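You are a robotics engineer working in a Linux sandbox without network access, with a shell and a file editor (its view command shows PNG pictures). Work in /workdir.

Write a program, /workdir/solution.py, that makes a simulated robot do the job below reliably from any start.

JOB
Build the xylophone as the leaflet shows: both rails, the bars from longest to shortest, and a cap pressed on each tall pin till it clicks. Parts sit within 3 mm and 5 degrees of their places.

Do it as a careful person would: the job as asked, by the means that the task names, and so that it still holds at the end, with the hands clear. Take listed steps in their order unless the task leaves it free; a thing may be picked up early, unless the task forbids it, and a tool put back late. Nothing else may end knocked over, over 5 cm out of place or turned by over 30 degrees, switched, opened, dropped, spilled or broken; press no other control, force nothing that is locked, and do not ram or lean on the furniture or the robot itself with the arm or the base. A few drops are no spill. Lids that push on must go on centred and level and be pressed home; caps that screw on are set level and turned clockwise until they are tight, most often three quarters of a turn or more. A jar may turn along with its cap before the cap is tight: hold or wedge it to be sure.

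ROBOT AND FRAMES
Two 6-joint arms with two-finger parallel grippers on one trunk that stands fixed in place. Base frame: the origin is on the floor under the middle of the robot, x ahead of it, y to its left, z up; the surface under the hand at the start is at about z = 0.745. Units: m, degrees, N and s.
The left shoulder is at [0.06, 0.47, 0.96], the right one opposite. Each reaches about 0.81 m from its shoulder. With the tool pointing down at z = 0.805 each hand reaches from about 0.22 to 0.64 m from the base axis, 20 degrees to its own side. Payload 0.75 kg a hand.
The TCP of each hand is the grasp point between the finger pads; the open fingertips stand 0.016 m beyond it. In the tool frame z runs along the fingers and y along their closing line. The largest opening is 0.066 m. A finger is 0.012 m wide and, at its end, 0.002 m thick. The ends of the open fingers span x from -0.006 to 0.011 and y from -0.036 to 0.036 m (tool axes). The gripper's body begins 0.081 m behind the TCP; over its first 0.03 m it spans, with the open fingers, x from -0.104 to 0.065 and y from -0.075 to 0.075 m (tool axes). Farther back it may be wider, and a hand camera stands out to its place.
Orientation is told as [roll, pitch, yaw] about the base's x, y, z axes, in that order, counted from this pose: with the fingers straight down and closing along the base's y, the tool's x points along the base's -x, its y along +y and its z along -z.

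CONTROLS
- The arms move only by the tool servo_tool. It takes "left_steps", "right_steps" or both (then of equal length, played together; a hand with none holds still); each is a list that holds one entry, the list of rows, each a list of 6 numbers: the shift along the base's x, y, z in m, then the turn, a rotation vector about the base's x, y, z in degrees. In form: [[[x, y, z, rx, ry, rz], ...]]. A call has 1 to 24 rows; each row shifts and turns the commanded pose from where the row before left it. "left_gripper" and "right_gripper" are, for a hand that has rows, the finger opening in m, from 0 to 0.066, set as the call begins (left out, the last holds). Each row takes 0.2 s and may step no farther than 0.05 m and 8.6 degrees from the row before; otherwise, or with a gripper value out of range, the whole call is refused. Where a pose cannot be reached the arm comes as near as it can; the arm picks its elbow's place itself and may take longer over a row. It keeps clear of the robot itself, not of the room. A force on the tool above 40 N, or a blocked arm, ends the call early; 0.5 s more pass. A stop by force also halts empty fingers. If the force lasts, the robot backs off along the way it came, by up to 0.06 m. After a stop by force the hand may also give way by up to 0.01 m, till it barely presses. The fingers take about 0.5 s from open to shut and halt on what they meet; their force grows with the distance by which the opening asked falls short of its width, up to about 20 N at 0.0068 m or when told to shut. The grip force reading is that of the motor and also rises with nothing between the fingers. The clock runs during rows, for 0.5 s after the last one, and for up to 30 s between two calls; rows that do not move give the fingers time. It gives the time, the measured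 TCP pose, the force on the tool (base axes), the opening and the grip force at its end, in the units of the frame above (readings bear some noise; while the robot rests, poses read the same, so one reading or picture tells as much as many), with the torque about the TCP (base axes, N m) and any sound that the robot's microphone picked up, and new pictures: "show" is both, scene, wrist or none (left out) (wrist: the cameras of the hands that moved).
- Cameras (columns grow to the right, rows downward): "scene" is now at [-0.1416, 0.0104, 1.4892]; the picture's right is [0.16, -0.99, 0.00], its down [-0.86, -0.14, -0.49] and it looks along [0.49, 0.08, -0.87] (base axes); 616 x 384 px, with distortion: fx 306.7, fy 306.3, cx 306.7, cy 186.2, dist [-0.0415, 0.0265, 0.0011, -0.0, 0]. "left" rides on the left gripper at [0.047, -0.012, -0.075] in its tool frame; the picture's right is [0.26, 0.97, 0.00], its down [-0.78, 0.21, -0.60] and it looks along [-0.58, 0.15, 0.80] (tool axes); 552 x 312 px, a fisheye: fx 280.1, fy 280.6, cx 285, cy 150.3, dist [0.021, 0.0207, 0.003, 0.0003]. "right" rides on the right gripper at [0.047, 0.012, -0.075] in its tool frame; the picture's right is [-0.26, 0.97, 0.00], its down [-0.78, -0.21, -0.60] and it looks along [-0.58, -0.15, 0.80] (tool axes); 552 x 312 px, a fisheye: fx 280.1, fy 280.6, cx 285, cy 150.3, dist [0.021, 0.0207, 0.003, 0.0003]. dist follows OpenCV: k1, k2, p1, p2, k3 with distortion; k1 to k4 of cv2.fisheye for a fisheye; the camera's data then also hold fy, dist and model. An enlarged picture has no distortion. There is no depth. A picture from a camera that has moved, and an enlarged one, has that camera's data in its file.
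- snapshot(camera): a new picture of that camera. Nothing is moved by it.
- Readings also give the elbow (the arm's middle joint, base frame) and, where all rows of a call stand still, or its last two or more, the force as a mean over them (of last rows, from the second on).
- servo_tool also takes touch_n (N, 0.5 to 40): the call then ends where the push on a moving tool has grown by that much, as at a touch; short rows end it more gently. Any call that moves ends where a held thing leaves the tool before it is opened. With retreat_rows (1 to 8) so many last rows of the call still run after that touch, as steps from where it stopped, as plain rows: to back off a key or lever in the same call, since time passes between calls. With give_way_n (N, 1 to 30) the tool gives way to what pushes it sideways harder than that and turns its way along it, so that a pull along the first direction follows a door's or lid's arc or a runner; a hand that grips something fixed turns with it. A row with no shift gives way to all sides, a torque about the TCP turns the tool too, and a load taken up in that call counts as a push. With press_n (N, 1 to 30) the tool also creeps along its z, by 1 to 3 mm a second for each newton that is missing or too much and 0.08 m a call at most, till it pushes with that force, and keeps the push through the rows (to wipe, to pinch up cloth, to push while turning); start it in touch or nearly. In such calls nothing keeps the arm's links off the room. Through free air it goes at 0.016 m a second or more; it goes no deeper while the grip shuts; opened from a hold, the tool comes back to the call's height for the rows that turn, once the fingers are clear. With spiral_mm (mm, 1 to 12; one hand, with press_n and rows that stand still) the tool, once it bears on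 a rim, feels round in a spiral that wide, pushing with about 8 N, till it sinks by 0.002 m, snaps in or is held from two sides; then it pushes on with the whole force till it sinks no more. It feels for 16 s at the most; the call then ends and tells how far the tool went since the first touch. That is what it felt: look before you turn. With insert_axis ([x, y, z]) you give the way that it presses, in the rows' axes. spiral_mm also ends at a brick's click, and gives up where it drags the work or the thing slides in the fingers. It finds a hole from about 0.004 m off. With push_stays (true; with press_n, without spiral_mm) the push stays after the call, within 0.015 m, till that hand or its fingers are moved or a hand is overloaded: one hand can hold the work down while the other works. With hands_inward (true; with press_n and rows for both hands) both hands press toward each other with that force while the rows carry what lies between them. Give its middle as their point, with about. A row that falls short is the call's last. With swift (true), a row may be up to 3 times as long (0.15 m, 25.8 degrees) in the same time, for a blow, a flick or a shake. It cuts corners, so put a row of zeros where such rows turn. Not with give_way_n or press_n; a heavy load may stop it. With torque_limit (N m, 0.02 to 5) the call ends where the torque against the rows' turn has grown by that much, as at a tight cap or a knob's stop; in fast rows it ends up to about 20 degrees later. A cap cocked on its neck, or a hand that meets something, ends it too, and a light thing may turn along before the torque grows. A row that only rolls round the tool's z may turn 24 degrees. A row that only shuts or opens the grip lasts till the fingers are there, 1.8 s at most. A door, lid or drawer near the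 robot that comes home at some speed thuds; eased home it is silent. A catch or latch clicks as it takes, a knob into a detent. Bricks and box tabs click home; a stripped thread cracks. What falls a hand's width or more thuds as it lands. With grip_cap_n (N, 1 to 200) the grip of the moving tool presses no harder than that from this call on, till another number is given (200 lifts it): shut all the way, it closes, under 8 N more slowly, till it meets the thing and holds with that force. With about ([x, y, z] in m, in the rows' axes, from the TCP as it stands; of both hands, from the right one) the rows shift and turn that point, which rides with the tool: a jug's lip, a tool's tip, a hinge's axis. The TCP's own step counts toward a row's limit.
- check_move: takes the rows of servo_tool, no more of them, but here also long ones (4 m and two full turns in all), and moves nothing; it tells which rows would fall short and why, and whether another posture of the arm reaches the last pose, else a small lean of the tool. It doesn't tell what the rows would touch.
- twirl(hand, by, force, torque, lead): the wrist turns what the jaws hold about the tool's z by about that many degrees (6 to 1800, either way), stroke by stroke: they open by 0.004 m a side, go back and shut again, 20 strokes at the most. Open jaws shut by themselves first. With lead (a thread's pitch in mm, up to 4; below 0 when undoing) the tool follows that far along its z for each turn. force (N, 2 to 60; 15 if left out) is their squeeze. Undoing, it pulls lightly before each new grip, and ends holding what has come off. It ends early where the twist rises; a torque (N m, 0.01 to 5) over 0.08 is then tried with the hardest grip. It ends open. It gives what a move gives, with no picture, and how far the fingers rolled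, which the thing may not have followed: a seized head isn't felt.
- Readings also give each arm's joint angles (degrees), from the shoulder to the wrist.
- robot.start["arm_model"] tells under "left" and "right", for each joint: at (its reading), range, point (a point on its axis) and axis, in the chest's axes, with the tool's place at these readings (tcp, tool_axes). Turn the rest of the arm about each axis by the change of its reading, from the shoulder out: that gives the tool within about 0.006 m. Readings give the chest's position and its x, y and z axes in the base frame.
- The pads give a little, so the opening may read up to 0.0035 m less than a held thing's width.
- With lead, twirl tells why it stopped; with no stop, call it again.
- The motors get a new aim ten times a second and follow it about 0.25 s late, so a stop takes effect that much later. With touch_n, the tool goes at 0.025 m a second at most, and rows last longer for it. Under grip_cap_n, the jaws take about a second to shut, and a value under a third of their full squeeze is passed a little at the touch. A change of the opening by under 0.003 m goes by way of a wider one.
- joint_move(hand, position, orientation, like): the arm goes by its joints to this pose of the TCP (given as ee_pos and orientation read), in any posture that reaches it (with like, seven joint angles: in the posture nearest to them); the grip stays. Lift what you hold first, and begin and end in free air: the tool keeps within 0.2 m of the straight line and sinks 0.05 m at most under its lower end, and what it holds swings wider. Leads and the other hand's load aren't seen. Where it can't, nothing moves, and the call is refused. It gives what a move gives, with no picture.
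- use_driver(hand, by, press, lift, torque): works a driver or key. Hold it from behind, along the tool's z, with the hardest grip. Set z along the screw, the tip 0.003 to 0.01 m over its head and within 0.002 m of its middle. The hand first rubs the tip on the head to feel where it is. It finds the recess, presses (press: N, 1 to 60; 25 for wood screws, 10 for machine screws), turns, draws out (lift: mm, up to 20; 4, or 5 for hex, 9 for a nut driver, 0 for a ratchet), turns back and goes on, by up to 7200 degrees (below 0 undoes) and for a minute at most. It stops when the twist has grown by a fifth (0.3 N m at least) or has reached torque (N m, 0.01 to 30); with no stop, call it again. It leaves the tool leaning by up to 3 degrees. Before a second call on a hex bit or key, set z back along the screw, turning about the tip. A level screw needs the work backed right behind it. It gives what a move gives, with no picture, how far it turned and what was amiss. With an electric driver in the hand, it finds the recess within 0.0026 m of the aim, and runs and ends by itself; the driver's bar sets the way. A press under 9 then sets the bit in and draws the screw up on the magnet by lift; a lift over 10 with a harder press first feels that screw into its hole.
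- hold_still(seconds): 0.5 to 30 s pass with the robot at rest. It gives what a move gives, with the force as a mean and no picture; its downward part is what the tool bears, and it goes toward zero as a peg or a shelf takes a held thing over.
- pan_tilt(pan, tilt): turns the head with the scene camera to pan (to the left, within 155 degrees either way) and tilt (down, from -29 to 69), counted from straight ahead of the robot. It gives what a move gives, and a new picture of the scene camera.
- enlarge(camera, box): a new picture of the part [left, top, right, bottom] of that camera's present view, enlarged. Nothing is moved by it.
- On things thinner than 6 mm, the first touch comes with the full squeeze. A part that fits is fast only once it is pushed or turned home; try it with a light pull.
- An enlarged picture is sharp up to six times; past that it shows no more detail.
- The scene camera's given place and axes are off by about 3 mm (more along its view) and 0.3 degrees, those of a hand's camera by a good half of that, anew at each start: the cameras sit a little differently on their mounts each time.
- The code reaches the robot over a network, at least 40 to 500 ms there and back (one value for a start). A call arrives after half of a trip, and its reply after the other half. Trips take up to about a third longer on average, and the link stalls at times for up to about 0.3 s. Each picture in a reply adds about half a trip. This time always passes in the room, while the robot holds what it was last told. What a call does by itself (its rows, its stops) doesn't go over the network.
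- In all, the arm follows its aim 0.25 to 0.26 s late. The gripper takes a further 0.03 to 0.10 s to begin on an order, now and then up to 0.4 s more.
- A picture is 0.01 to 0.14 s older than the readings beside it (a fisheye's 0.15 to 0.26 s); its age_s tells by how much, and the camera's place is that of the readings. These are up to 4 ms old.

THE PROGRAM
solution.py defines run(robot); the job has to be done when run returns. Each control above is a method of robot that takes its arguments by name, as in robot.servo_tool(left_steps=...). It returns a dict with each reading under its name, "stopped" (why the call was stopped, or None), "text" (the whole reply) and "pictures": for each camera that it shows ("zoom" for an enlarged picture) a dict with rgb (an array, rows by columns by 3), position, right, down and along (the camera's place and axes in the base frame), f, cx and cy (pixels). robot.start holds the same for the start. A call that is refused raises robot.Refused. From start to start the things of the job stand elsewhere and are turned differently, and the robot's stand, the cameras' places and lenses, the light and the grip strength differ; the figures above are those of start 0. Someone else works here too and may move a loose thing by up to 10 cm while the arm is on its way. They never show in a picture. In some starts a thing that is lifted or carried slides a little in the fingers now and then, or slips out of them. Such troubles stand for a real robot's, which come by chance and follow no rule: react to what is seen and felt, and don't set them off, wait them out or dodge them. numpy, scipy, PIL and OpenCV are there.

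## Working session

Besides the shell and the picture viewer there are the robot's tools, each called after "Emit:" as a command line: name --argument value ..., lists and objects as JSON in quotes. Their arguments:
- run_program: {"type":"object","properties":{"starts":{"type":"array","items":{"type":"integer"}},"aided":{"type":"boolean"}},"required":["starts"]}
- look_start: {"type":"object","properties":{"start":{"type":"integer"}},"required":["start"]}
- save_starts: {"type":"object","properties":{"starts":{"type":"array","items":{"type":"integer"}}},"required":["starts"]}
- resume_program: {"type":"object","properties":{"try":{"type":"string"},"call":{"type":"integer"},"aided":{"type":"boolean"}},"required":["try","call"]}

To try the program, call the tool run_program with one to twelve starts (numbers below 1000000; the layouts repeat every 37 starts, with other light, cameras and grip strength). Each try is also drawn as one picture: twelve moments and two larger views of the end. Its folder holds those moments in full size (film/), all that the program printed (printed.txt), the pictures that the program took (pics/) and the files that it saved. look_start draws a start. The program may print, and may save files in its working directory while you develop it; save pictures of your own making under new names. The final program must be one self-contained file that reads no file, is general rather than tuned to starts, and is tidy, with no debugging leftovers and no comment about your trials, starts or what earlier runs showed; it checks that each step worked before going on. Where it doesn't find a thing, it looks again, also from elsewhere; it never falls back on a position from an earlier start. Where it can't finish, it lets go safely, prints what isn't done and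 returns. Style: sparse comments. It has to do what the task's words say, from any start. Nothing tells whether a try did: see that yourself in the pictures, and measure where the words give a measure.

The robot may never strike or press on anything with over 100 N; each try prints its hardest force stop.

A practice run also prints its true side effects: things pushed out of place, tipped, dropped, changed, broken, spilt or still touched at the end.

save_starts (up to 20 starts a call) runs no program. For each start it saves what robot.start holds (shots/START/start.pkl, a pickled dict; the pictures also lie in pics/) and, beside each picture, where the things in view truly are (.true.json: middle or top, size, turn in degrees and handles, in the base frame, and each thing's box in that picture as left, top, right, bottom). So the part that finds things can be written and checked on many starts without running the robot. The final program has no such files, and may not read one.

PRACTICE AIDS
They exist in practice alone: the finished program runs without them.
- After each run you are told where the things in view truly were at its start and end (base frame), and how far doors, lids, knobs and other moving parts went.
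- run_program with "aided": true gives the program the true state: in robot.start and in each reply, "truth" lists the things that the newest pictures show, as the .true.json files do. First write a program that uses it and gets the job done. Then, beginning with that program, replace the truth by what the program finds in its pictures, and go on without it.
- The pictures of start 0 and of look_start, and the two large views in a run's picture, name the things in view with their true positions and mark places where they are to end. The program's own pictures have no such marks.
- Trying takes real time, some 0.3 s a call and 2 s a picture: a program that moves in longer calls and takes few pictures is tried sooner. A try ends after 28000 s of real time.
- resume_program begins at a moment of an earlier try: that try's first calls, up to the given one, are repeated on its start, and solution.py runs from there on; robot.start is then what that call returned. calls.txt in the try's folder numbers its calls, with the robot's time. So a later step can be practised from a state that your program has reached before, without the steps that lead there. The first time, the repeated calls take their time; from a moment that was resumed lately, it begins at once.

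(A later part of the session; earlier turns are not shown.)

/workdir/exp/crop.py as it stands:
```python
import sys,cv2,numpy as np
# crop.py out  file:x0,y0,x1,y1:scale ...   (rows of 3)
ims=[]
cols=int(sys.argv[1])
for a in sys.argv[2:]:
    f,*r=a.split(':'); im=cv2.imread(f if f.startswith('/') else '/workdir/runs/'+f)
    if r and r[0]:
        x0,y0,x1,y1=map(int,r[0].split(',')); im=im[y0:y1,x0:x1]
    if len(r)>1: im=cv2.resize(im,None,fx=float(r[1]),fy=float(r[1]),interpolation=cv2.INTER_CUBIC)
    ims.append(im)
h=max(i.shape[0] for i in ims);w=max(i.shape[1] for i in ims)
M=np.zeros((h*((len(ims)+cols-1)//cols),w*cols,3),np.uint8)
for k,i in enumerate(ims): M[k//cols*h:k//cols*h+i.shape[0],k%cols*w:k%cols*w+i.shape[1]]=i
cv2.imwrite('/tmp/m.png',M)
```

```bash
cd /workdir; sed -n 150,305p src/h_job.py
```

```text
        fit = see_wood(view, part, T, table.head)
    say("sight", part.name, fit.share, fit.count, fit.rms, fit.kinds, offset(T, fit.T) * U)  #DBG
    draw(view, "sight " + part.name, (fit.T, part.shapes))  #DBG
    confirmed = part.kind == "cap" and part.looks and fit.good(0.4, 8) and np.linalg.norm(offset(T, fit.T)[:3]) < 3 * MM
    if not (plain(part, fit) or confirmed):
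        if part.kind == "cap" and not part.looks:
            table.ghosts.append(part.middle())
        part.T = None
        raise Trouble(f"{part.name} is not where it was")
    return fit.T


# ---------------------------------------------------------------- setting a part on its pins

class Seating:
    """Threads a held part onto its pins, the first of its holes before the second."""

    def __init__(self, table, move):
        self.table, self.arm, self.part, self.seat = table, move.arm, move.part, move.seat
        self.base = table.base.T
        if self.part.kind == "rail":
            self.holes = np.outer([1, -1], EX) * HOLE_U * np.sign(apply(inv(self.arm.held), PAD)[0])
            self.rises = np.array([1, 1]) * (DOWEL_TOP - BASE_H)
        elif self.part.kind == "bar":
            self.holes = np.outer([-1, 1], EX) * BAR_HOLE[table.bars.index(self.part)] * np.sign(self.seat[0, 0])
            self.rises = np.array([PIN_TOP["walnut"], PIN_TOP["maple"]]) - PAD_TOP
        else:
            self.holes, self.rises = np.zeros((1, 3)), np.array([PIN_TOP["walnut"] - PAD_TOP - BAR_H])

    def place(self):
        return self.base @ self.seat

    def stance(self, first, second=None):
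        """The tool's pose with the holes at these heights over their seats."""
        tip = 0 if second is None else (first - second) / (self.holes[1, 0] - self.holes[0, 0])
        return self.place() @ turned(pose(EZ * first), EY * tip, self.holes[0] + EZ * first) @ inv(self.arm.held)

    def misses(self):
        """Where each hole is from its seat."""
        return apply(inv(self.place()) @ gripped(self.arm), self.holes) - self.holes

    def look(self, slack):
        view = self.arm.picture("wide")
        if self.part.kind != "cap":
            see_held(self.arm, view)
        self.base = see_base(self.table, self.arm, view, self.base, slack)
        say("  misses", self.misses().ravel() / MM)  #DBG

    def hover(self, height, within):
        arm = self.arm
        miss = arm.settle(self.stance(height), apply(arm.held, self.holes[:1]), within, tries=3)
        say("  hover", miss / MM, self.misses().ravel() / MM)  #DBG
        if miss > 0.012:
            raise Trouble(f"the arm does not hold {self.part.name} over its seat")

    def threaded(self):
        """Which holes are over their pins."""
        misses = self.misses()
        return (misses[:, 2] < self.rises - 3 * MM) & (np.linalg.norm(misses[:, :2], axis=1) < 5 * MM)

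    def thread(self):
        """Lowers the first hole over its pin; where it hangs on the tip, stirs it there, then lets the robot feel for the hole."""
        arm, top = self.arm, self.rises[0]
        arm.line(self.stance(top - 7 * MM), step=2 * MM, loaded=True)
        say("  thread", self.misses().ravel() / MM)  #DBG
        if self.threaded()[0]:
            return None if self.part.kind == "cap" else self.look(2)
        T = self.stance(top - MM)
        stir = np.vstack([np.zeros((2, 3)), ring(0, 0, 0, 1.1 * MM, 6), ring(0, 0, 0, 2 * MM, 9), np.zeros((2, 3))])
        arm.drive([arm.joints(shifted(T, d)) for d in stir], loaded=True, load=arm.bearing(3.5))
        say("  stir", self.misses().ravel() / MM, arm.force)  #DBG
        *aside, height = self.misses()[0]
        if height > top - 3 * MM and np.hypot(*aside) < 4 * MM:
            arm.feel(3.5 if self.part.kind == "cap" else 5)
            say("  felt", self.misses().ravel() / MM, arm.force)  #DBG
        self.look(5)

    def sway(self, reach):
        """Swings the second hole to and fro about the first while tipping it down."""
        arm, high = self.arm, self.misses()[:, 2]
        pivot, length = apply(self.place(), self.holes[0]), 2 * abs(self.holes[0, 0])
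        swings = np.interp(np.arange(14), [0, 3, 9, 12], [0, 1, -1, 0]) if reach else np.zeros(5)
        ends = np.array([3 * MM, self.rises[1] - (11 if reach else 7) * MM])
        heights = np.linspace(high - 2 * MM, np.minimum(ends, high), len(swings))
        path = [turned(self.stance(*h), EZ * t * reach / length, pivot) for t, h in zip(swings, heights)]
        arm.drive([arm.joints(P) for P in path], loaded=True)
        say("  sway", reach / MM, self.misses().ravel() / MM)  #DBG

    def back_off(self):
        for loaded in (True, False, False, False):
            if loaded or self.misses()[:, 2].min() < self.rises[0] + 2 * MM:
                self.arm.line(self.stance(self.rises[0] + 8 * MM), step=4 * MM, loaded=loaded)
        self.arm.drive([self.arm.q])

    def lower(self):
        """With the first hole threaded, gets the second onto its pin and the part down."""
        reaches, pushes = [2.5 * MM, 4 * MM, 5.5 * MM], 0
        while self.threaded()[0] and self.misses()[:, 2].max() > 3 * MM and pushes < 2:
            if self.threaded()[1]:
                self.arm.line(self.stance(-pushes * 2 * MM), step=2.5 * MM, loaded=True)
                pushes += 1
            elif self.misses()[1, 2] > self.rises[1] + 1.5 * MM and len(reaches) == 3:
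                self.sway(0)
                reaches.append(reaches[-1])
            elif reaches:
                self.sway(reaches.pop(0))
            else:
                break
            self.look(2)
        return np.all(self.misses()[:, 2] < self.rises - 5 * MM)

    def two_holes(self):
        for _ in range(4):
            self.hover(self.rises[0] + 6 * MM, 1.5 * MM)
            self.look(2)
            self.hover(self.rises[0] + 4 * MM, 0.9 * MM)
            self.thread()
            if self.lower():
                return
            if self.arm.joints(self.stance(self.rises[0]))[2] < 28 * DEG:
                raise Trouble(f"{self.part.name} has slid in the fingers too far for the arm's reach")
            self.back_off()
        for bar in self.table.loose():
            bar.T = None if bar.kind == "bar" and bar is not self.part else bar.T
        raise Trouble(f"{self.part.name} does not go onto its pins")

    def check(self):
        """Looks at a rail or bar after it has been let go; it counts as fitted if it lies in its seat."""
        arm, part = self.arm, self.part
        view = arm.picture("wide")
        self.base = see_base(self.table, arm, view, self.base, 2, [apply(inv(view.T) @ self.place(), part.shapes[0][1])])
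        starts = [self.stance(*heights) @ arm.held for heights in ([0], self.rises[:1] * 0.7, [0, self.rises[1]], [self.rises[0], 0])]
        fit = max((locate(view, T, part.shapes, self.holes[0], spans(3, 3), 4 * MM) for T in starts), key=Fit.worth)
        off = np.abs(apply(inv(self.place()) @ fit.T, self.holes) - self.holes)
        say("check", fit.share, fit.count, fit.kinds, off.ravel() / MM)  #DBG
        draw(view, "check", (fit.T, part.shapes))  #DBG
        if not (plain(part, fit) or fit.good(0.4, 100)):
            part.T = None
            raise Trouble(f"{part.name} is not seen in its seat")
        part.T = fit.T
        if off.max() < 5 * MM:
            near = inv(self.base) @ fit.T
            part.on = flat([*near[:2, 3], self.seat[2, 3]], heading(near[:3, 0])) if part.kind == "bar" else self.seat

    def beside(self):
        """The tool's pose from which its camera sees the pin past the cap."""
        T = self.stance(self.rises[0] + 5 * MM)
        return shifted(T, 0.014 * unit(T[:3, 0] * [1, 1, 0]))

    def see_pin(self):
        arm, view = self.arm, self.arm.picture("close")
        see_held(arm, view)
        R = (inv(self.base) @ gripped(arm))[:3, :3]
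        self.seat = pose(self.seat[:3, 3], swing(R[:, 2], EZ) @ R)
        fit = locate(view, self.place(), [("brass", pin_tip())], 0.005 * EZ, spans([2, 2, 0.1], 0.1), 2 * MM, held_cover(arm))
        say("  pin", fit.share, fit.count, fit.rms, offset(self.place(), fit.T) * U)  #DBG
```

```bash
cd /workdir; for s in 119 53; do echo == $s; grep -n "pop" runs/036_start$s/log.txt; done; grep -l "pop" runs/03*/log.txt; for r in runs/03[2-6]*; do echo $r $(grep -c "snap" $r/log.txt) $(grep -c "pop" $r/log.txt) $(grep -c "left the tool" $r/log.txt); done
```

```text
== 119
637:   !!  pop []
== 53
560:   !!  pop []
runs/031_start17/log.txt
runs/031_start8/log.txt
runs/032_start39/log.txt
runs/032_start41/log.txt
runs/032_start45/log.txt
runs/033_start82/log.txt
runs/036_start119/log.txt
runs/036_start124/log.txt
runs/036_start49/log.txt
runs/036_start53/log.txt
runs/036_start55/log.txt
runs/036_start77/log.txt
runs/032_start15 8 0 0
runs/032_start16 8 0 0
runs/032_start37 8 0 0
runs/032_start39 9 1 0
runs/032_start41 9 1 0
runs/032_start44 8 0 0
runs/032_start45 9 1 0
runs/032_start47 7 0 0
runs/032_start50 8 0 0
runs/032_start54 8 0 0
runs/033_start38 8 0 0
runs/033_start40 8 0 1
runs/033_start42 8 0 0
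runs/033_start43 0 0 0
runs/033_start47 8 0 0
runs/033_start48 0 0 0
runs/033_start76 8 0 0
runs/033_start78 8 0 0
runs/033_start81 8 0 0
runs/033_start82 9 1 0
runs/033_start87 8 0 0
runs/033_start91 0 0 0
runs/034_start91 0 0 0
runs/035_start91 0 0 1
runs/036_start118 8 0 0
runs/036_start119 8 1 1
runs/036_start124 8 1 0
runs/036_start128 8 0 0
runs/036_start49 8 1 1
runs/036_start53 8 1 0
runs/036_start55 7 4 1
runs/036_start56 8 0 0
runs/036_start75 8 0 0
runs/036_start77 8 1 1
runs/036_start80 8 0 1
runs/036_start85 8 0 0
```

```bash
cd /workdir; sed -n 305,382p src/h_job.py; for s in 119 53 124 49 77; do echo == $s; grep -B12 -A4 "pop" runs/036_start$s/log.txt | cut -c1-210; done
```

```text
        say("  pin", fit.share, fit.count, fit.rms, offset(self.place(), fit.T) * U)  #DBG
        draw(view, "pin", (fit.T, [("brass", pin_tip())]), (gripped(arm), self.part.shapes))  #DBG
        keep("pin", view, self.place(), arm)  #DBG
        if fit.good(0.5, 8):
            self.base = shifted(self.base, fit.T[:3, 3] - self.place()[:3, 3])

    def press(self):
        """Pushes harder and harder till the cap clicks."""
        arm = self.arm
        for force in (10, 14, 18, 22, 26):
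            if not arm.clicked:
                arm.drive([arm.joints(self.stance(0))] * 2, loaded=True, load=arm.bearing(force))
                say("  press", force, self.misses().ravel() / MM, arm.force)  #DBG
        if not arm.clicked:
            draw(arm.picture("close"), "no click", (gripped(arm), self.part.shapes))  #DBG
            self.back_off()
            raise Trouble("a cap does not click home")

    def push_home(self):
        """Presses a cap that was found standing on its pin."""
        T = gripped(self.arm)
        self.seat = pose(self.seat[:3, 3], (inv(self.base) @ T)[:3, :3])
        self.base = shifted(self.base, (T - self.place())[:3, 3] * [1, 1, 0])
        self.press()

    def one_hole(self):
        arm, rise = self.arm, self.rises[0]
        for _ in range(4):
            self.see_pin()
            self.hover(rise + 4 * MM, 0.9 * MM)
            self.hover(rise + 3 * MM, 0.7 * MM)
            self.thread()
            if self.threaded()[0] or arm.clicked:
                return self.press()
            self.back_off()
            arm.line(self.beside())
            self.look(2)
        raise Trouble("a cap does not go onto its pin")


# ---------------------------------------------------------------- the job

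class Job:
    def __init__(self, robot):
        self.robot, self.table = robot, Table()
        self.arms = [Arm(robot, "left"), Arm(robot, "right")]
        self.out, self.calibrated = list(self.arms), []
        self.cleared, self.last, self.pulls = set(), None, 0

    def drive_to(self, arm, T, gap=None):
        for attempt in range(5):
            way = route(arm, T, self.table.ground(arm.part))
            if way is not None and arm.drive(way, gap=gap):
                say("travel", arm.name, len(way), offset(arm.tool(), T) * U)  #DBG
                return
            say("  no route" if way is None else "  cut short")  #DBG
            above = pose([0.42, 0.2 * arm.side, 0.92], lean_rotation(-40 * DEG * arm.side, 15 * DEG))
            way = way is None and attempt % 2 and route(arm, above, self.table.ground(arm.part))
            if way:
                arm.drive(way)
            else:
                # Up and toward the middle of the reach; next to the robot's body only a long step is accepted.
                here = arm.tool()[:3, 3]
                aside = EX if here[0] < 0.35 else unit((arm.shoulder - here) * [1, 1, 0]) * (arm.q[2] < 60 * DEG)
                arm.line(shifted(arm.tool(), 0.02 * (EZ + aside)), step=0.03 if attempt else 0.007)
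        arm.mishaps.append((T, 20))
        raise Trouble(f"the {arm.name} arm does not get there")

    def park(self, but=None):
        for arm in [arm for arm in self.out if arm is not but]:
            self.drive_to(arm, pose([0.22, 0.52 * arm.side, 1.1], DOWN))
            self.out.remove(arm)

    def travel(self, arm, T, gap=None):
        self.park(but=arm)
        self.out = [arm]
        self.drive_to(arm, T, gap)

== 119
travel left 11 [-1.4 -0.3 0.4 0.2 -0.4 0.2]
base 0.73 308 0.55 bla:0.72 bra:0.71 hol:0.75 map:0.36 red:0.73 wal:1.00 woo:0.92 [-0.5 0.4 0.2 -0.1 -0.0 -0.0]
  pic 132 base
  misses [15.6 -0.8 19.9]
held 0.97 32 0.31 bla:0.97 [-0.0 -0.1 0.1 -0.0 0.0 -0.0] gap 12.80
  pin 0.56 9 0.60 [0.1 -0.7 0.0 0.0 0.0 -0.0]
  pic 133 pin
  hover 0.75 [-0.5 0.4 12.6]
  hover 2.83 [-2.3 1.4 9.0]
  thread [0.8 0.4 2.1]
   !!  snap []
  press 10 [-0.2 0.6 -0.4] [0.2 3.2 9.0]
   !!  pop []
  base shift 1.09
MOVE a cap left from 0.491,0.138,0.806 t0 to seat u-2 z10 l30 c0 gap26 call523 t936
travel left 4 [-1.7 -2.0 1.1 0.3 -0.4 0.3]
orient 0.74 427 [2.3 -1.9 -0.5 0.2 0.8 -0.1] True
== 53
travel left 15 [1.5 -2.1 1.0 -0.0 -0.3 -0.2]
base 0.82 318 0.45 bla:0.70 bra:0.65 hol:1.00 map:0.33 red:0.85 wal:1.00 woo:1.00 [-0.4 -0.8 -1.3 0.0 0.0 -0.3]
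  pic 119 base
  misses [12.7 -1.5 20.4]
held 0.88 30 0.60 bla:0.88 [0.1 0.0 0.1 0.0 0.1 -0.0] gap 12.80
  pin 0.47 8 0.64 [0.4 0.5 -0.0 0.0 -0.0 -0.0]
  pic 120 pin
  hover 0.45 [0.1 0.4 11.6]
  hover 0.49 [0.1 0.4 11.6]
  thread [-0.2 0.6 2.5]
   !!  snap []
  press 10 [0.0 0.4 -0.4] [-2.2 3.0 9.3]
   !!  pop []
  base shift 2.58
MOVE a cap left from 0.493,0.107,0.805 t0 to seat u-2 z10 l30 c0 gap26 call477 t799
travel left 4 [-1.3 0.8 0.1 0.3 0.0 0.3]
orient 0.57 346 [1.1 -1.4 1.1 0.2 -0.2 0.5] True
== 124
  base others 0.59 0.58
base 0.62 200 0.46 bla:0.50 bra:0.48 gre:0.00 hol:1.00 map:0.00 red:0.64 woo:0.74 [-1.8 -0.2 -0.8 -0.0 -0.0 0.2]
  pic 103 base
  misses [15.8 -0.7 18.2]
held 1.00 34 0.49 bla:1.00 [-0.2 0.0 0.1 -0.0 0.0 0.0] gap 12.90
  pin 0.71 12 0.63 [0.5 -0.1 0.0 0.0 0.0 0.0]
  pic 104 pin
  hover 0.61 [0.0 0.4 12.9]
  hover 0.10 [0.1 0.1 11.0]
  thread [0.1 -0.0 1.3]
   !!  snap []
  press 10 [0.3 -0.5 0.2] [-2.6 -7.4 12.1]
   !!  pop []
  base shift 2.56
MOVE a cap left from 0.453,-0.028,0.805 t0 to seat u-2 z10 l30 c0 gap26 call392 t760
travel right 27 [-2.6 -0.4 -0.7 0.4 0.3 -0.1]
   !!  thud []
== 49
  hover 2.98 [2.5 -0.2 15.3]
  hover 0.77 [0.5 0.6 11.0]
  thread [0.5 0.7 2.4]
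   !!  snap []
  press 10 [-0.3 0.3 1.1] [1.6 -0.9 4.4]
  base shift 3.47
MOVE a cap right from 0.454,-0.209,0.756 t0 to seat u-2 z10 l30 c0 gap26 call464 t749
travel right 9 [-1.3 1.0 2.3 -0.6 0.1 -0.1]
orient 0.83 95 [0.3 0.1 1.3 0.2 0.8 -0.1] True
  cap [98.4] tilt 0.00 level 756.00 1.73
sight a cap 1.00 45 0.25 bla:1.00 [-0.3 0.2 -0.2 -0.0 0.0 -0.0]
  pic 118 sight a cap
   !!  pop []
  at grip 3.80 [4.1 -1.3 -5.8 0.4 -0.0 0.8]
TROUBLE the fingers are stopped on their way down
travel right 24 [-0.9 -0.9 0.7 -0.2 0.2 0.1]
survey 5 loose; 8 caps []
== 77
travel left 12 [3.9 3.0 -1.4 -0.3 0.1 0.0]
base 0.77 250 0.52 bla:0.71 bra:0.55 hol:1.00 map:0.38 red:0.86 wal:1.00 woo:0.17 [-0.7 -0.1 -0.5 0.0 -0.1 -0.3]
  pic 120 base
  misses [12.1 3.2 16.3]
held 1.00 35 0.50 bla:1.00 [-0.1 -0.1 0.1 0.0 0.1 0.0] gap 12.90
  pin 0.76 13 0.66 [-0.2 0.3 -0.0 0.0 0.0 0.0]
  pic 121 pin
  hover 0.90 [-0.3 0.8 11.4]
  hover 0.61 [0.0 0.3 10.0]
  thread [0.7 -0.4 1.8]
   !!  snap []
  press 10 [0.1 -0.2 -0.2] [-2.2 0.7 13.8]
   !!  pop []
  base shift 2.85
MOVE a cap left from 0.512,0.166,0.806 t0 to seat u-2 z10 l30 c0 gap26 call518 t836
travel left 4 [-2.7 -2.0 2.1 0.7 -0.5 0.1]
orient 0.64 309 [2.9 0.1 0.3 0.2 0.9 -0.2] True
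```

```bash
cd /workdir; for s in 119 53 124 77; do echo == $s; grep -A22 "pop" runs/036_start$s/log.txt | cut -c1-210; done
```

```text
== 119
   !!  pop []
  base shift 1.09
MOVE a cap left from 0.491,0.138,0.806 t0 to seat u-2 z10 l30 c0 gap26 call523 t936
travel left 4 [-1.7 -2.0 1.1 0.3 -0.4 0.3]
orient 0.74 427 [2.3 -1.9 -0.5 0.2 0.8 -0.1] True
  cap [31.7 30.8 29.9 29.9] tilt 90.00 level 806.00 -0.41
sight a cap 0.33 13 0.44 bla:0.33 [-5.7 -10.9 6.5 90.1 -2.6 0.0]
  pic 134 sight a cap
TROUBLE a cap is not where it was
travel left 26 [-0.9 0.7 -1.0 -0.4 0.1 0.0]
survey 2 loose; 7 caps []
  pic 135 survey
MOVE a cap left from 0.287,0.233,0.745 t0 to seat u-1 z10 l21 c1 gap26 call537 t950
travel left 20 [1.7 -2.2 -2.0 0.4 -0.0 0.2]
orient 0.95 58 [-0.2 -1.0 0.1 -0.1 0.0 0.0] False
  pic 136 orient
  cap [94.2] tilt 0.00 level 745.00 0.39
sight a cap 0.96 44 0.24 bla:0.96 [-0.1 -1.5 -0.2 0.0 0.0 0.0]
  pic 137 sight a cap
  at grip 0.45 [0.4 -0.1 0.2 -0.0 0.1 -0.4]
  gripped 12.90 [0.5 0.2 1.0 0.0 0.3 -0.3]
held 0.64 21 0.36 bla:0.64 [-0.6 -0.5 0.0 0.0 -0.0 0.0] gap 12.90
  pic 138 held
== 53
   !!  pop []
  base shift 2.58
MOVE a cap left from 0.493,0.107,0.805 t0 to seat u-2 z10 l30 c0 gap26 call477 t799
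travel left 4 [-1.3 0.8 0.1 0.3 0.0 0.3]
orient 0.57 346 [1.1 -1.4 1.1 0.2 -0.2 0.5] True
  cap [41.3 39.3 38.6 37.6] tilt 90.00 level 806.00 -0.78
sight a cap 0.42 14 0.32 bla:0.42 [-11.1 -16.4 8.1 -0.6 90.0 -0.0]
  pic 121 sight a cap
TROUBLE a cap is not where it was
travel left 26 [-1.5 1.1 0.5 -0.2 -0.1 -0.0]
survey 3 loose; 7 caps []
  pic 122 survey
MOVE a cap left from 0.269,0.358,0.745 t0 to seat u-2 z10 l30 c0 gap26 call491 t812
travel left 13 [1.6 -1.0 -2.0 0.2 -0.1 0.2]
orient 0.87 54 [-0.8 0.1 -3.8 -0.0 0.0 0.1] False
  pic 123 orient
  cap [94.0 93.6 92.5 64.7] tilt 90.00 level 745.00 0.54
sight a cap 1.00 54 0.49 bla:1.00 [6.3 -3.2 6.5 -34.9 -82.9 -0.0]
  pic 124 sight a cap
MOVE a cap left from 0.262,0.359,0.752 t90 to seat u-2 z9 l42 c5 gap26 call494 t824
travel left 34 [0.6 -0.7 1.0 0.2 0.3 -0.0]
orient 0.96 67 [-3.4 0.5 -2.6 0.5 -0.7 -0.5] True
  cap [93.9 55.9 55.6 47.1] tilt 90.00 level 745.00 0.79
== 124
   !!  pop []
  base shift 2.56
MOVE a cap left from 0.453,-0.028,0.805 t0 to seat u-2 z10 l30 c0 gap26 call392 t760
travel right 27 [-2.6 -0.4 -0.7 0.4 0.3 -0.1]
   !!  thud []
travel left 28 [-1.9 0.5 0.4 0.3 -0.0 0.1]
orient 0.65 277 [1.4 0.7 0.4 0.1 0.3 0.1] True
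  cap [35.0 32.1 31.9 26.8] tilt 90.00 level 806.00 -0.68
sight a cap 0.36 19 0.31 bla:0.36 [-9.8 3.8 7.6 -5.1 89.9 -0.0]
  pic 105 sight a cap
TROUBLE a cap is not where it was
travel left 28 [-1.0 -0.1 -2.2 -0.6 -0.1 0.1]
survey 6 loose; 7 caps []
  pic 106 survey
MOVE a cap left from 0.388,0.480,0.756 t0 to seat u-2 z10 l30 c0 gap26 call409 t788
travel left 11 [0.5 -0.9 -1.5 0.2 -0.3 -0.0]
orient 0.74 39 [-4.0 -1.2 -2.0 -0.1 -0.5 -0.0] False
  pic 107 orient
  cap [73.7 43.1 43.0 40.2] tilt 0.00 level 745.00 2.33
sight a cap 0.76 34 0.31 bla:0.76 [-9.9 -2.9 -11.2 -0.0 -0.0 -0.0]
  pic 108 sight a cap
MOVE a cap left from 0.395,0.488,0.745 t0 to seat u-2 z9 l33 c0 gap26 call412 t801
travel left 10 [-1.3 2.3 1.0 -0.2 0.2 -0.1]
== 77
   !!  pop []
  base shift 2.85
MOVE a cap left from 0.512,0.166,0.806 t0 to seat u-2 z10 l30 c0 gap26 call518 t836
travel left 4 [-2.7 -2.0 2.1 0.7 -0.5 0.1]
orient 0.64 309 [2.9 0.1 0.3 0.2 0.9 -0.2] True
  cap [46.0 43.3 42.8 39.8] tilt 90.00 level 806.00 -1.04
sight a cap 0.49 17 0.46 bla:0.49 [8.7 -18.4 7.2 -2.1 -89.9 -0.0]
  pic 122 sight a cap
TROUBLE a cap is not where it was
travel left 26 [-0.6 1.1 -0.0 -0.2 0.0 0.3]
survey 3 loose; 7 caps []
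  pic 123 survey
MOVE a cap left from 0.699,0.278,0.756 t0 to seat u-2 z10 l30 c0 gap26 call532 t849
travel left 21 [-0.1 1.1 0.1 0.0 0.4 -0.0]
orient 0.68 75 [-2.5 -2.0 -1.8 1.9 0.1 -0.0] True
  cap [99.2] tilt 0.00 level 756.00 -0.56
sight a cap 1.00 45 0.18 bla:1.00 [-0.3 0.4 -0.2 -0.0 0.0 -0.0]
  pic 124 sight a cap
  at grip 0.34 [-0.1 -0.4 -0.1 -0.0 0.1 0.4]
  gripped 12.90 [-1.1 0.7 0.6 -0.4 -0.3 0.6]
held 0.94 34 0.42 bla:0.94 [0.1 -0.2 -0.0 -0.0 -0.0 0.0] gap 12.90
  pic 125 held
travel left 15 [-1.7 0.9 2.3 -0.5 -0.0 -0.2]
```

```bash
cd /workdir; ls runs/036_start119 | head -20; sed -n 512,535p runs/036_start119/calls.txt | cut -c1-330; cat src/z_debug.py
```

```text
calls.txt
cap105.pkl
cap109.pkl
cap110.pkl
cap115.pkl
cap117.pkl
cap122.pkl
cap126.pkl
cap130.pkl
cap134.pkl
cap137.pkl
cap143.pkl
d001.jpg
d002.jpg
d003.jpg
d004.jpg
d005.jpg
d006.jpg
d007.jpg
d008.jpg
512 922.0 s servo_tool
513 922.3 s enlarge
514 923.1 s enlarge
515 924.7 s servo_tool
516 925.8 s servo_tool
517 926.9 s servo_tool
518 928.0 s servo_tool
519 929.1 s servo_tool
520 931.0 s servo_tool
521 932.3 s servo_tool
522 933.8 s servo_tool
523 935.7 s servo_tool
524 937.9 s servo_tool
525 938.2 s enlarge
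526 939.1 s enlarge
527 946.8 s servo_tool
528 948.9 s servo_tool
529 950.2 s pan_tilt
530 950.8 s enlarge
531 951.3 s enlarge
532 951.9 s enlarge
533 952.4 s enlarge
534 952.9 s enlarge
535 953.4 s enlarge


import pickle, time, os, traceback, copy
U = np.r_[[1000] * 3, [1 / DEG] * 3]
LOGF = None; NPIC = [0]; CALLS = [0, 0.0]; RESUME = None; STOP = None; DRAW = True
def fmt(x):
    if isinstance(x, np.ndarray): return '[' + ' '.join('%.1f' % v for v in x.ravel()) + ']'
    if isinstance(x, dict): return ' '.join('%s:%.2f' % (str(k)[:3], v) for k, v in sorted(x.items()))
    return '%.2f' % x if isinstance(x, float) else str(x)
def say(*a):
    if LOGF: LOGF.write(' '.join(map(fmt, a)) + '\n'); LOGF.flush()
def draw(view, tag, *items):
    if not DRAW or not LOGF: return
    im = view.rgb.copy(); view = copy.copy(view); view.backdrop = view.backdrop * 0
    for it, col in zip(items, [(255, 0, 255), (0, 255, 255), (255, 255, 0)]):
        C = inv(view.T) @ it[0]
        for kind, X, n, w in outline(view, C, it[1], it[2] if len(it) > 2 else (), step=4):
            u = np.round(view.pixels(apply(C, X))).astype(int); im[u[:, 1], u[:, 0]] = col
    NPIC[0] += 1; cv2.putText(im, '%d %s' % (NPIC[0], tag), (3, im.shape[0] - 6), 0, 0.6, (255, 255, 0), 2)
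    cv2.imwrite('d%03d.jpg' % NPIC[0], im[..., ::-1], [1, 90]); say('  pic', NPIC[0], tag)
def keep(tag, view, *more):
    more = [dict(eye=m.eye, gap=m.gap, tool=m.tool(), held=m.held) if isinstance(m, Arm) else m for m in more]
    if LOGF: pickle.dump(dict(rgb=view.rgb, f=view.f, c=view.c, T=view.T, hidden=np.packbits(view.hidden > 0), more=more), open('%s%03d.pkl' % (tag, NPIC[0] + 1), 'wb'))
def trace(tag, arm, lag, loaded):
    if LOGF: open('lead.txt', 'a').write(' '.join([tag, arm.name, str(CALLS[0]), str(int(loaded))] + ['%.2f' % v for v in np.r_[lag / DEG, arm.q / DEG, arm.force]]) + '\n')
def describe(m):
    G = m.grip['shut']; sk = rotvec(m.grip['open'][:3, :3] @ G[:3, :3].T) / DEG; lean = np.degrees(np.arctan2(G[0, 2], -G[2, 2])); u = apply(G, PAD)
    return '%s from %.3f,%.3f,%.3f t%.0f %s u%.0f z%.0f l%.0f c%.0f gap%.0f call%d t%.0f' % (m.arm.name, *m.start[:3, 3], m.part.tilt() / DEG, 'to seat' if m.seat is not None else 'to %.2f,%.2f,%.0f' % (*m.end[:2, 3], heading(m.end[:, 0]) / DEG), u[0] * 1000, u[2] * 1000, lean, m.cost, m.gap * 1000, *CALLS) + (' skew%.0f,%.0f' % (sk[2], sk[0]) if abs(sk).max() > 1 else '')
class Counted:
    def __init__(s, robot): s.r = robot; s.start = robot.start; s.Refused = robot.Refused
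    def __getattr__(s, name):
        f = getattr(s.r, name)
        def call(*a, **k):
            CALLS[0] += 1; reply = f(*a, **k); CALLS[1] = reply.get('clock', CALLS[1]); return reply
        return call
class Saver(pickle.Pickler):
    def persistent_id(s, o):
        if isinstance(o, Counted): return 'robot'
        if isinstance(o, type) and o.__name__ in ('Job', 'Arm', 'Table', 'Part', 'Move'): return o.__name__
def checkpoint(job, move=None):
    import gzip
    if globals().pop('SKIP', False): return
    job.pending = move
    if LOGF:
        with gzip.open('state%04d.gz' % CALLS[0], 'wb', 1) as f: Saver(f).dump(job)
    job.pending = None
    if move is None and STOP and STOP(job): job.park(); raise SystemExit('stop')
def load(path, robot):
    import gzip
    class Loader(pickle.Unpickler):
        def persistent_load(s, k): return robot if k == 'robot' else globals()[k]
    return Loader(gzip.open(path)).load()
def dropper(chance, seed=0):
    real, done, rng = Job.drive_to, set(), []
    def drive_to(self, arm, T, gap=None):
        if not rng: rng.append(np.random.default_rng(seed + int(abs(self.robot.start['left_ee_pos'][0] * 1e4 + int(np.asarray(self.robot.start['pictures']['scene']['rgb']).sum())))))
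        part = arm.part
        if part and not arm.refusals:
            key = part.name + str(len(self.table.free_pins()))
            if key not in done and (done.add(key) or rng[0].random() < chance[part.kind]):
                way = route(arm, T, self.table.ground(part)); k = rng[0].integers(1, len(way) + 1)
                arm.drive(way[:k]); say('DROP', part.name, k, len(way), gripped(arm)[:3, 3] * 1000); arm.part = part.T = None
                arm.drive([arm.q] * 3, gap=min(arm.width + 0.012, 0.06)); raise Trouble('test drop')
        return real(self, arm, T, gap)
    Job.drive_to = drive_to
real_run = run
def run(robot):
    global LOGF
    LOGF = open('log.txt', 'w'); robot = Counted(robot); t0 = time.time()
    try:
        if RESUME:
            CALLS[0] = int(RESUME[-7:-3]); job = load(RESUME, robot)
            if getattr(job, 'pending', None):
                first, move = job.step, job.pending
                def once(fresh): del job.step; job.mount(move)
                job.step = once; job.pending = None
                globals()['SKIP'] = True
            job.build()
        else: real_run(robot)
    except SystemExit as e: say('EXIT', e); print('exit', e)
    except Exception: say(traceback.format_exc()); print(traceback.format_exc()[-600:])
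    say('END calls', CALLS[0], 'clock', CALLS[1], 'real', time.time() - t0, 'cpu', time.process_time()); LOGF.close()
```

```bash
cd /workdir; for p in "119 515 524" "53 469 478" "124 384 393" "77 510 519"; do set -- $p; echo == $1; awk -v a=$2 -v b=$3 '$3>=a && $3<=b' runs/036_start$1/lead.txt; done; python3 exp/crop.py 2 036_start119/d133.jpg 036_start119/d134.jpg 036_start53/d120.jpg 036_start53/d121.jpg 036_start124/d104.jpg 036_start124/d105.jpg
```

```text
== 119
drive left 515 0 -0.42 -0.66 0.22 -0.07 0.05 -0.16 -46.78 33.82 89.93 36.54 41.21 104.92 9.40 -8.20 -4.10
drive left 516 0 -0.23 -0.66 -0.19 0.22 -0.35 0.03 -46.97 33.82 89.58 36.01 41.90 105.38 -1.90 2.10 -3.70
drive left 517 0 -0.20 0.73 0.53 -0.03 0.12 -0.15 -46.98 33.91 89.65 36.59 41.02 104.79 2.10 -1.00 3.50
drive left 518 0 0.30 0.65 0.24 0.01 0.46 0.36 -47.00 33.98 89.95 36.31 40.98 104.92 0.70 -1.80 2.30
drive left 519 0 0.31 -0.76 -0.44 0.57 -0.34 -0.23 -47.01 34.03 89.87 35.99 41.79 105.51 -1.70 0.70 -4.60
drive left 520 1 0.22 0.81 0.26 -0.27 -0.02 -0.26 -46.92 34.90 90.21 37.78 40.04 103.67 -0.10 -2.30 2.50
drive left 521 1 -0.29 1.88 0.26 -1.32 0.49 -0.38 -46.91 35.11 90.27 37.54 39.95 103.67 0.20 3.20 9.00
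drive left 522 1 -0.19 0.55 0.57 0.04 0.18 -0.68 -46.97 35.70 90.28 36.93 40.07 104.02 5.50 -6.90 2.30
drive left 523 0 0.04 -0.62 -0.68 -0.30 0.29 -0.13 -47.22 31.98 89.38 34.04 44.00 108.53 -0.90 0.40 -5.90
drive left 524 0 0.34 0.71 0.58 -0.13 0.06 0.18 -46.99 31.59 88.69 34.61 43.56 107.36 0.40 -0.60 4.30
== 53
drive left 469 0 0.16 0.67 0.29 -0.48 -0.16 0.30 -48.32 37.55 81.77 34.45 44.23 115.95 -1.30 1.30 2.00
drive left 472 0 -0.54 -0.85 0.65 0.61 -0.27 -0.78 -48.91 36.90 84.81 35.27 42.64 113.68 9.40 -10.40 -4.50
drive left 473 0 -0.34 -0.73 0.47 0.40 -0.22 -0.50 -49.12 36.79 84.99 35.47 42.59 113.41 9.00 -8.90 -5.10
drive left 474 1 -0.22 0.99 0.02 -0.27 -0.02 -0.23 -49.24 37.59 85.72 37.07 41.20 111.91 -0.30 0.50 3.90
drive left 475 1 0.22 1.89 0.33 -1.37 0.68 0.26 -49.17 37.99 85.49 36.83 41.14 111.41 -2.20 3.00 9.30
drive left 476 1 0.36 0.75 0.42 -0.73 0.32 0.29 -49.31 38.41 85.73 36.97 41.14 111.38 3.40 -6.30 3.20
drive left 477 0 0.06 -0.84 -0.52 -0.55 0.22 0.41 -49.65 35.00 84.75 34.60 44.99 115.08 0.10 -1.30 -6.50
drive left 478 0 0.01 0.85 0.22 0.36 0.21 -0.43 -49.00 34.37 84.27 33.67 44.89 115.18 1.00 -1.20 2.10
== 124
drive right 385 0 0.33 -0.82 0.52 -0.25 -0.46 0.79 58.19 44.90 69.26 -32.81 54.63 -107.69 8.20 13.80 -3.40
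drive right 386 0 0.20 -0.55 0.23 0.06 0.03 0.23 58.31 44.62 69.54 -33.12 54.14 -107.12 8.30 12.90 -3.50
drive right 387 0 -0.30 0.95 -0.31 -0.12 -0.31 0.20 58.32 44.57 69.36 -32.75 54.67 -107.02 -8.60 -11.70 0.80
drive right 388 0 -0.29 0.65 0.41 0.02 -0.19 -0.20 58.30 44.88 69.40 -33.13 54.25 -107.26 -2.00 -2.50 2.70
drive right 389 1 -0.21 0.76 0.30 -0.17 -0.05 0.52 58.23 45.70 69.80 -33.43 53.08 -106.51 0.30 2.00 3.30
drive right 390 1 0.36 2.03 0.36 1.09 0.38 0.16 58.15 45.78 69.83 -33.33 52.99 -106.08 -2.60 -7.40 12.10
drive right 391 1 0.12 0.82 0.67 0.31 0.26 0.21 58.28 46.15 69.85 -32.96 53.01 -106.13 3.20 6.30 4.60
drive right 392 0 -0.06 -0.87 -0.73 0.28 0.11 -0.23 58.47 43.20 68.92 -31.47 56.82 -109.04 -0.90 -0.20 -5.10
drive right 393 0 -1.26 -0.38 0.98 0.64 -0.27 -0.83 0.32 -23.77 115.52 -4.84 92.81 -39.87 5.90 1.10 2.40
== 77
drive left 510 0 -0.29 -0.81 1.20 0.77 -0.20 -1.16 -41.92 33.07 90.94 35.56 38.39 110.44 9.80 -9.20 -3.30
drive left 511 0 -0.28 -0.71 0.76 0.21 -0.46 -0.16 -41.93 32.96 91.39 36.12 38.64 109.44 9.20 -5.80 -2.90
drive left 512 0 -0.27 -0.66 0.19 -0.02 -0.07 0.34 -41.93 32.91 91.96 36.36 38.25 109.57 9.00 -7.40 -3.60
drive left 513 0 -0.25 0.82 -0.59 0.12 0.09 -0.45 -41.96 32.90 92.01 36.07 37.99 109.59 -7.50 6.40 1.60
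drive left 514 0 -0.26 0.48 -0.15 0.34 -0.13 -0.39 -41.94 33.25 91.57 36.10 38.51 109.54 -8.80 8.30 2.60
drive left 515 1 -0.21 0.73 0.35 -0.30 -0.02 -0.17 -41.99 34.11 92.08 37.79 36.99 107.99 1.80 -0.50 3.80
drive left 516 1 0.22 1.84 1.13 -1.13 0.62 -0.18 -41.92 34.28 92.10 37.43 36.85 108.01 -2.20 0.70 13.80
drive left 517 1 0.41 0.64 0.34 -0.68 0.46 0.50 -42.11 34.79 92.47 37.57 36.73 107.33 3.00 -4.70 4.60
drive left 518 0 0.37 -0.98 -0.63 -0.37 0.22 0.44 -42.22 31.24 91.73 34.31 40.61 111.70 -1.80 0.00 -6.80
drive left 519 0 0.23 1.01 0.31 -0.06 0.50 -0.23 -42.19 30.28 91.12 34.16 40.63 112.32 0.00 0.00 2.80
```

View /tmp/m.png

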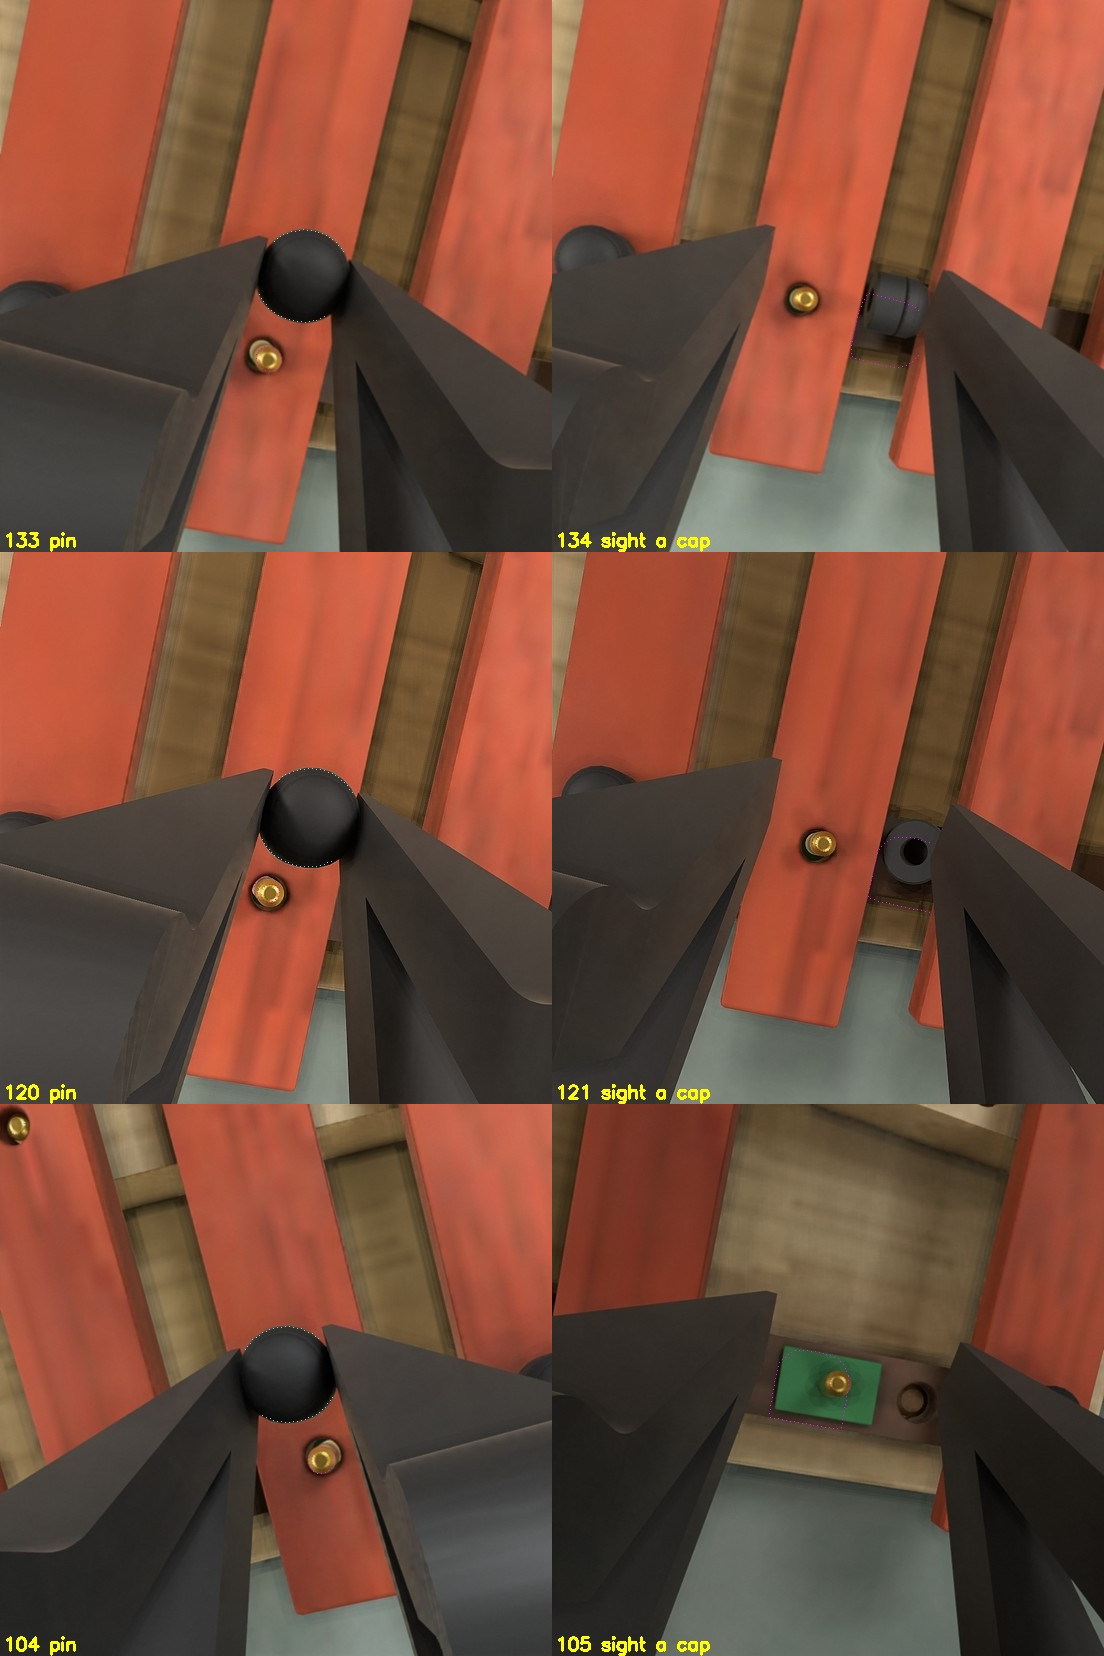

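```bash
cd /workdir; for r in 032_start39 032_start41 032_start45 033_start82 031_start17 031_start8; do echo == $r; grep -B7 -A8 "pop" runs/$r/log.txt | grep -v "pic " | cut -c1-150; done; head -5 runs/036_start119/calls.txt; ls runs/036_start119 | grep -v "^d[0-9]\|^cap\|^pin\|^state"
```

```text
== 032_start39
  pin 0.39 7 0.33 [-0.0 0.3 0.0 0.0 0.0 0.0]
  hover 1.11 [-0.3 1.1 11.9]
  hover 0.32 [0.0 0.3 10.8]
  thread [0.3 0.7 1.4]
   !!  snap []
  press 10 [0.8 0.4 -0.2] [0.5 0.0 12.5]
   !!  pop []
TROUBLE a cap does not click home
travel right 41 [-0.8 0.0 -0.5 -0.1 -0.1 0.3]
  put down [0.4 0.3 0.6 0.1 -0.2 -0.2]
travel right 22 [0.3 -0.3 0.4 -0.0 0.2 -0.1]
survey 8 loose; 8 caps []
MOVE a cap left from 0.343,0.344,0.756 t0 to seat u-2 z10 l30 c0 gap26 call428 t715
== 032_start41
  hover 1.59 [0.2 1.5 13.2]
  hover 0.65 [0.3 -0.6 10.8]
  thread [-0.1 -1.3 4.2]
  press 10 [-0.1 0.6 -0.9] [6.5 -4.8 11.7]
   !!  snap []
  press 14 [-0.2 0.4 -1.5] [-0.3 2.2 12.3]
   !!  pop []
TROUBLE a cap does not click home
travel left 40 [-1.2 0.7 -0.6 -0.3 -0.1 -0.2]
  put down [1.7 0.8 1.0 0.3 -0.1 0.1]
travel left 24 [0.0 -0.6 0.2 -0.3 -0.1 -0.1]
survey 4 loose; 8 caps []
MOVE a cap left from 0.513,0.383,0.756 t0 to seat u-2 z10 l30 c0 gap26 call480 t884
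== 032_start45
  pin 0.59 10 0.68 [-0.3 -0.2 0.0 0.0 0.0 0.0]
  hover 0.78 [-0.1 -0.2 13.5]
  hover 0.53 [-0.1 -0.3 10.1]
  thread [2.2 1.0 3.9]
   !!  snap []
  press 10 [0.8 0.8 -1.5] [-0.6 0.2 12.2]
   !!  pop []
TROUBLE a cap does not click home
travel right 39 [-0.1 0.8 0.4 0.1 0.1 -0.3]
  put down [0.5 -0.4 -0.9 -0.2 -0.0 0.1]
travel right 24 [0.6 -0.2 -1.7 -0.0 -0.3 0.0]
survey 7 loose; 8 caps []
MOVE a cap left from 0.309,0.291,0.756 t0 to seat u-2 z10 l30 c0 gap26 call427 t776
== 033_start82
  pin 0.71 12 0.43 [0.3 -0.3 0.0 0.0 0.0 0.0]
  hover 1.93 [1.6 0.5 14.1]
  hover 2.44 [0.7 -2.3 12.0]
  thread [-1.0 0.9 2.0]
   !!  snap []
  press 10 [-0.3 0.7 0.8] [-4.3 7.9 11.1]
   !!  pop []
  base shift 3.51
MOVE a cap left from 0.487,-0.030,0.806 t0 to seat u-2 z10 l30 c0 gap26 call630 t1125
travel left 6 [-3.6 0.5 2.7 0.2 -0.7 -0.2]
orient 0.70 338 [0.3 0.0 0.7 0.2 0.2 -0.0] True
  cap [73.3 41.8 37.6 37.1] tilt 0.00 level 806.00 1.41
sight a cap 0.78 36 0.50 bla:0.78 [-0.5 0.1 0.1 -0.0 -0.0 -0.0]
  at grip 0.66 [0.4 0.5 -0.4 -0.2 0.2 -0.1]
== 031_start17
  hover 0.71 [0.2 0.5 10.1]
  thread [0.3 -0.6 3.5]
  press 10 [0.3 -0.2 2.8] [-7.8 -5.8 12.1]
  press 14 [0.1 -0.7 2.6] [6.5 3.8 18.1]
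  press 18 [-0.2 -0.7 2.6] [9.5 7.8 20.2]
   !!  snap []
  press 22 [-1.6 2.0 -3.5] [-4.0 -0.8 22.3]
   !!  pop []
   !!  snap []
check 0.96 45 bla:0.96 [1.2 2.0 0.0]
  base shift 1.18
MOVE a cap right from 0.316,-0.296,0.756 t0 to seat u-2 z10 l30 c0 gap26 call973 t1804
travel right 16 [0.3 -0.5 -0.8 -0.1 -0.3 0.1]
orient 0.76 47 [-0.6 2.6 -0.3 -1.6 -0.5 0.9] False
== 031_start8
travel left 6 [4.7 -2.6 7.8 -0.1 0.7 0.3]
  base others 0.07 0.23
base 0.25 74 0.56 bra:0.00 gre:0.00 hol:0.00 map:0.00 red:0.35 wal:0.00 woo:0.00 [-0.1 -10.4 0.5 -0.0 0.0 3.8]
TROUBLE the base is not where it was
travel left 11 [-13.0 67.3 36.6 -6.2 -4.0 3.3]
   !! left hand): the force on the tool passed its limit at 44 N (th pop []
   !!  snap []
   !! (left hand): the force on the tool passed its limit at 40 N (t pop []
  put down [-13.2 66.2 58.9 4.2 -4.8 6.3]
travel left 22 [-0.0 1.1 -0.3 -0.0 -0.4 -0.2]
survey 5 loose; 7 caps []
MOVE a cap left from 0.288,0.231,0.745 t0 to seat u-1 z10 l21 c1 gap26 call585 t834
travel left 20 [2.4 -1.6 -0.6 -0.1 0.0 0.1]
orient 0.96 51 [0.7 0.4 -3.0 0.6 -0.0 0.1] False
1 4.8 s servo_tool
2 7.0 s servo_tool
3 11.9 s servo_tool
4 13.7 s servo_tool
5 15.2 s pan_tilt
calls.txt
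film
film.png
lead.txt
log.txt
pics
printed.txt
solution.py
```

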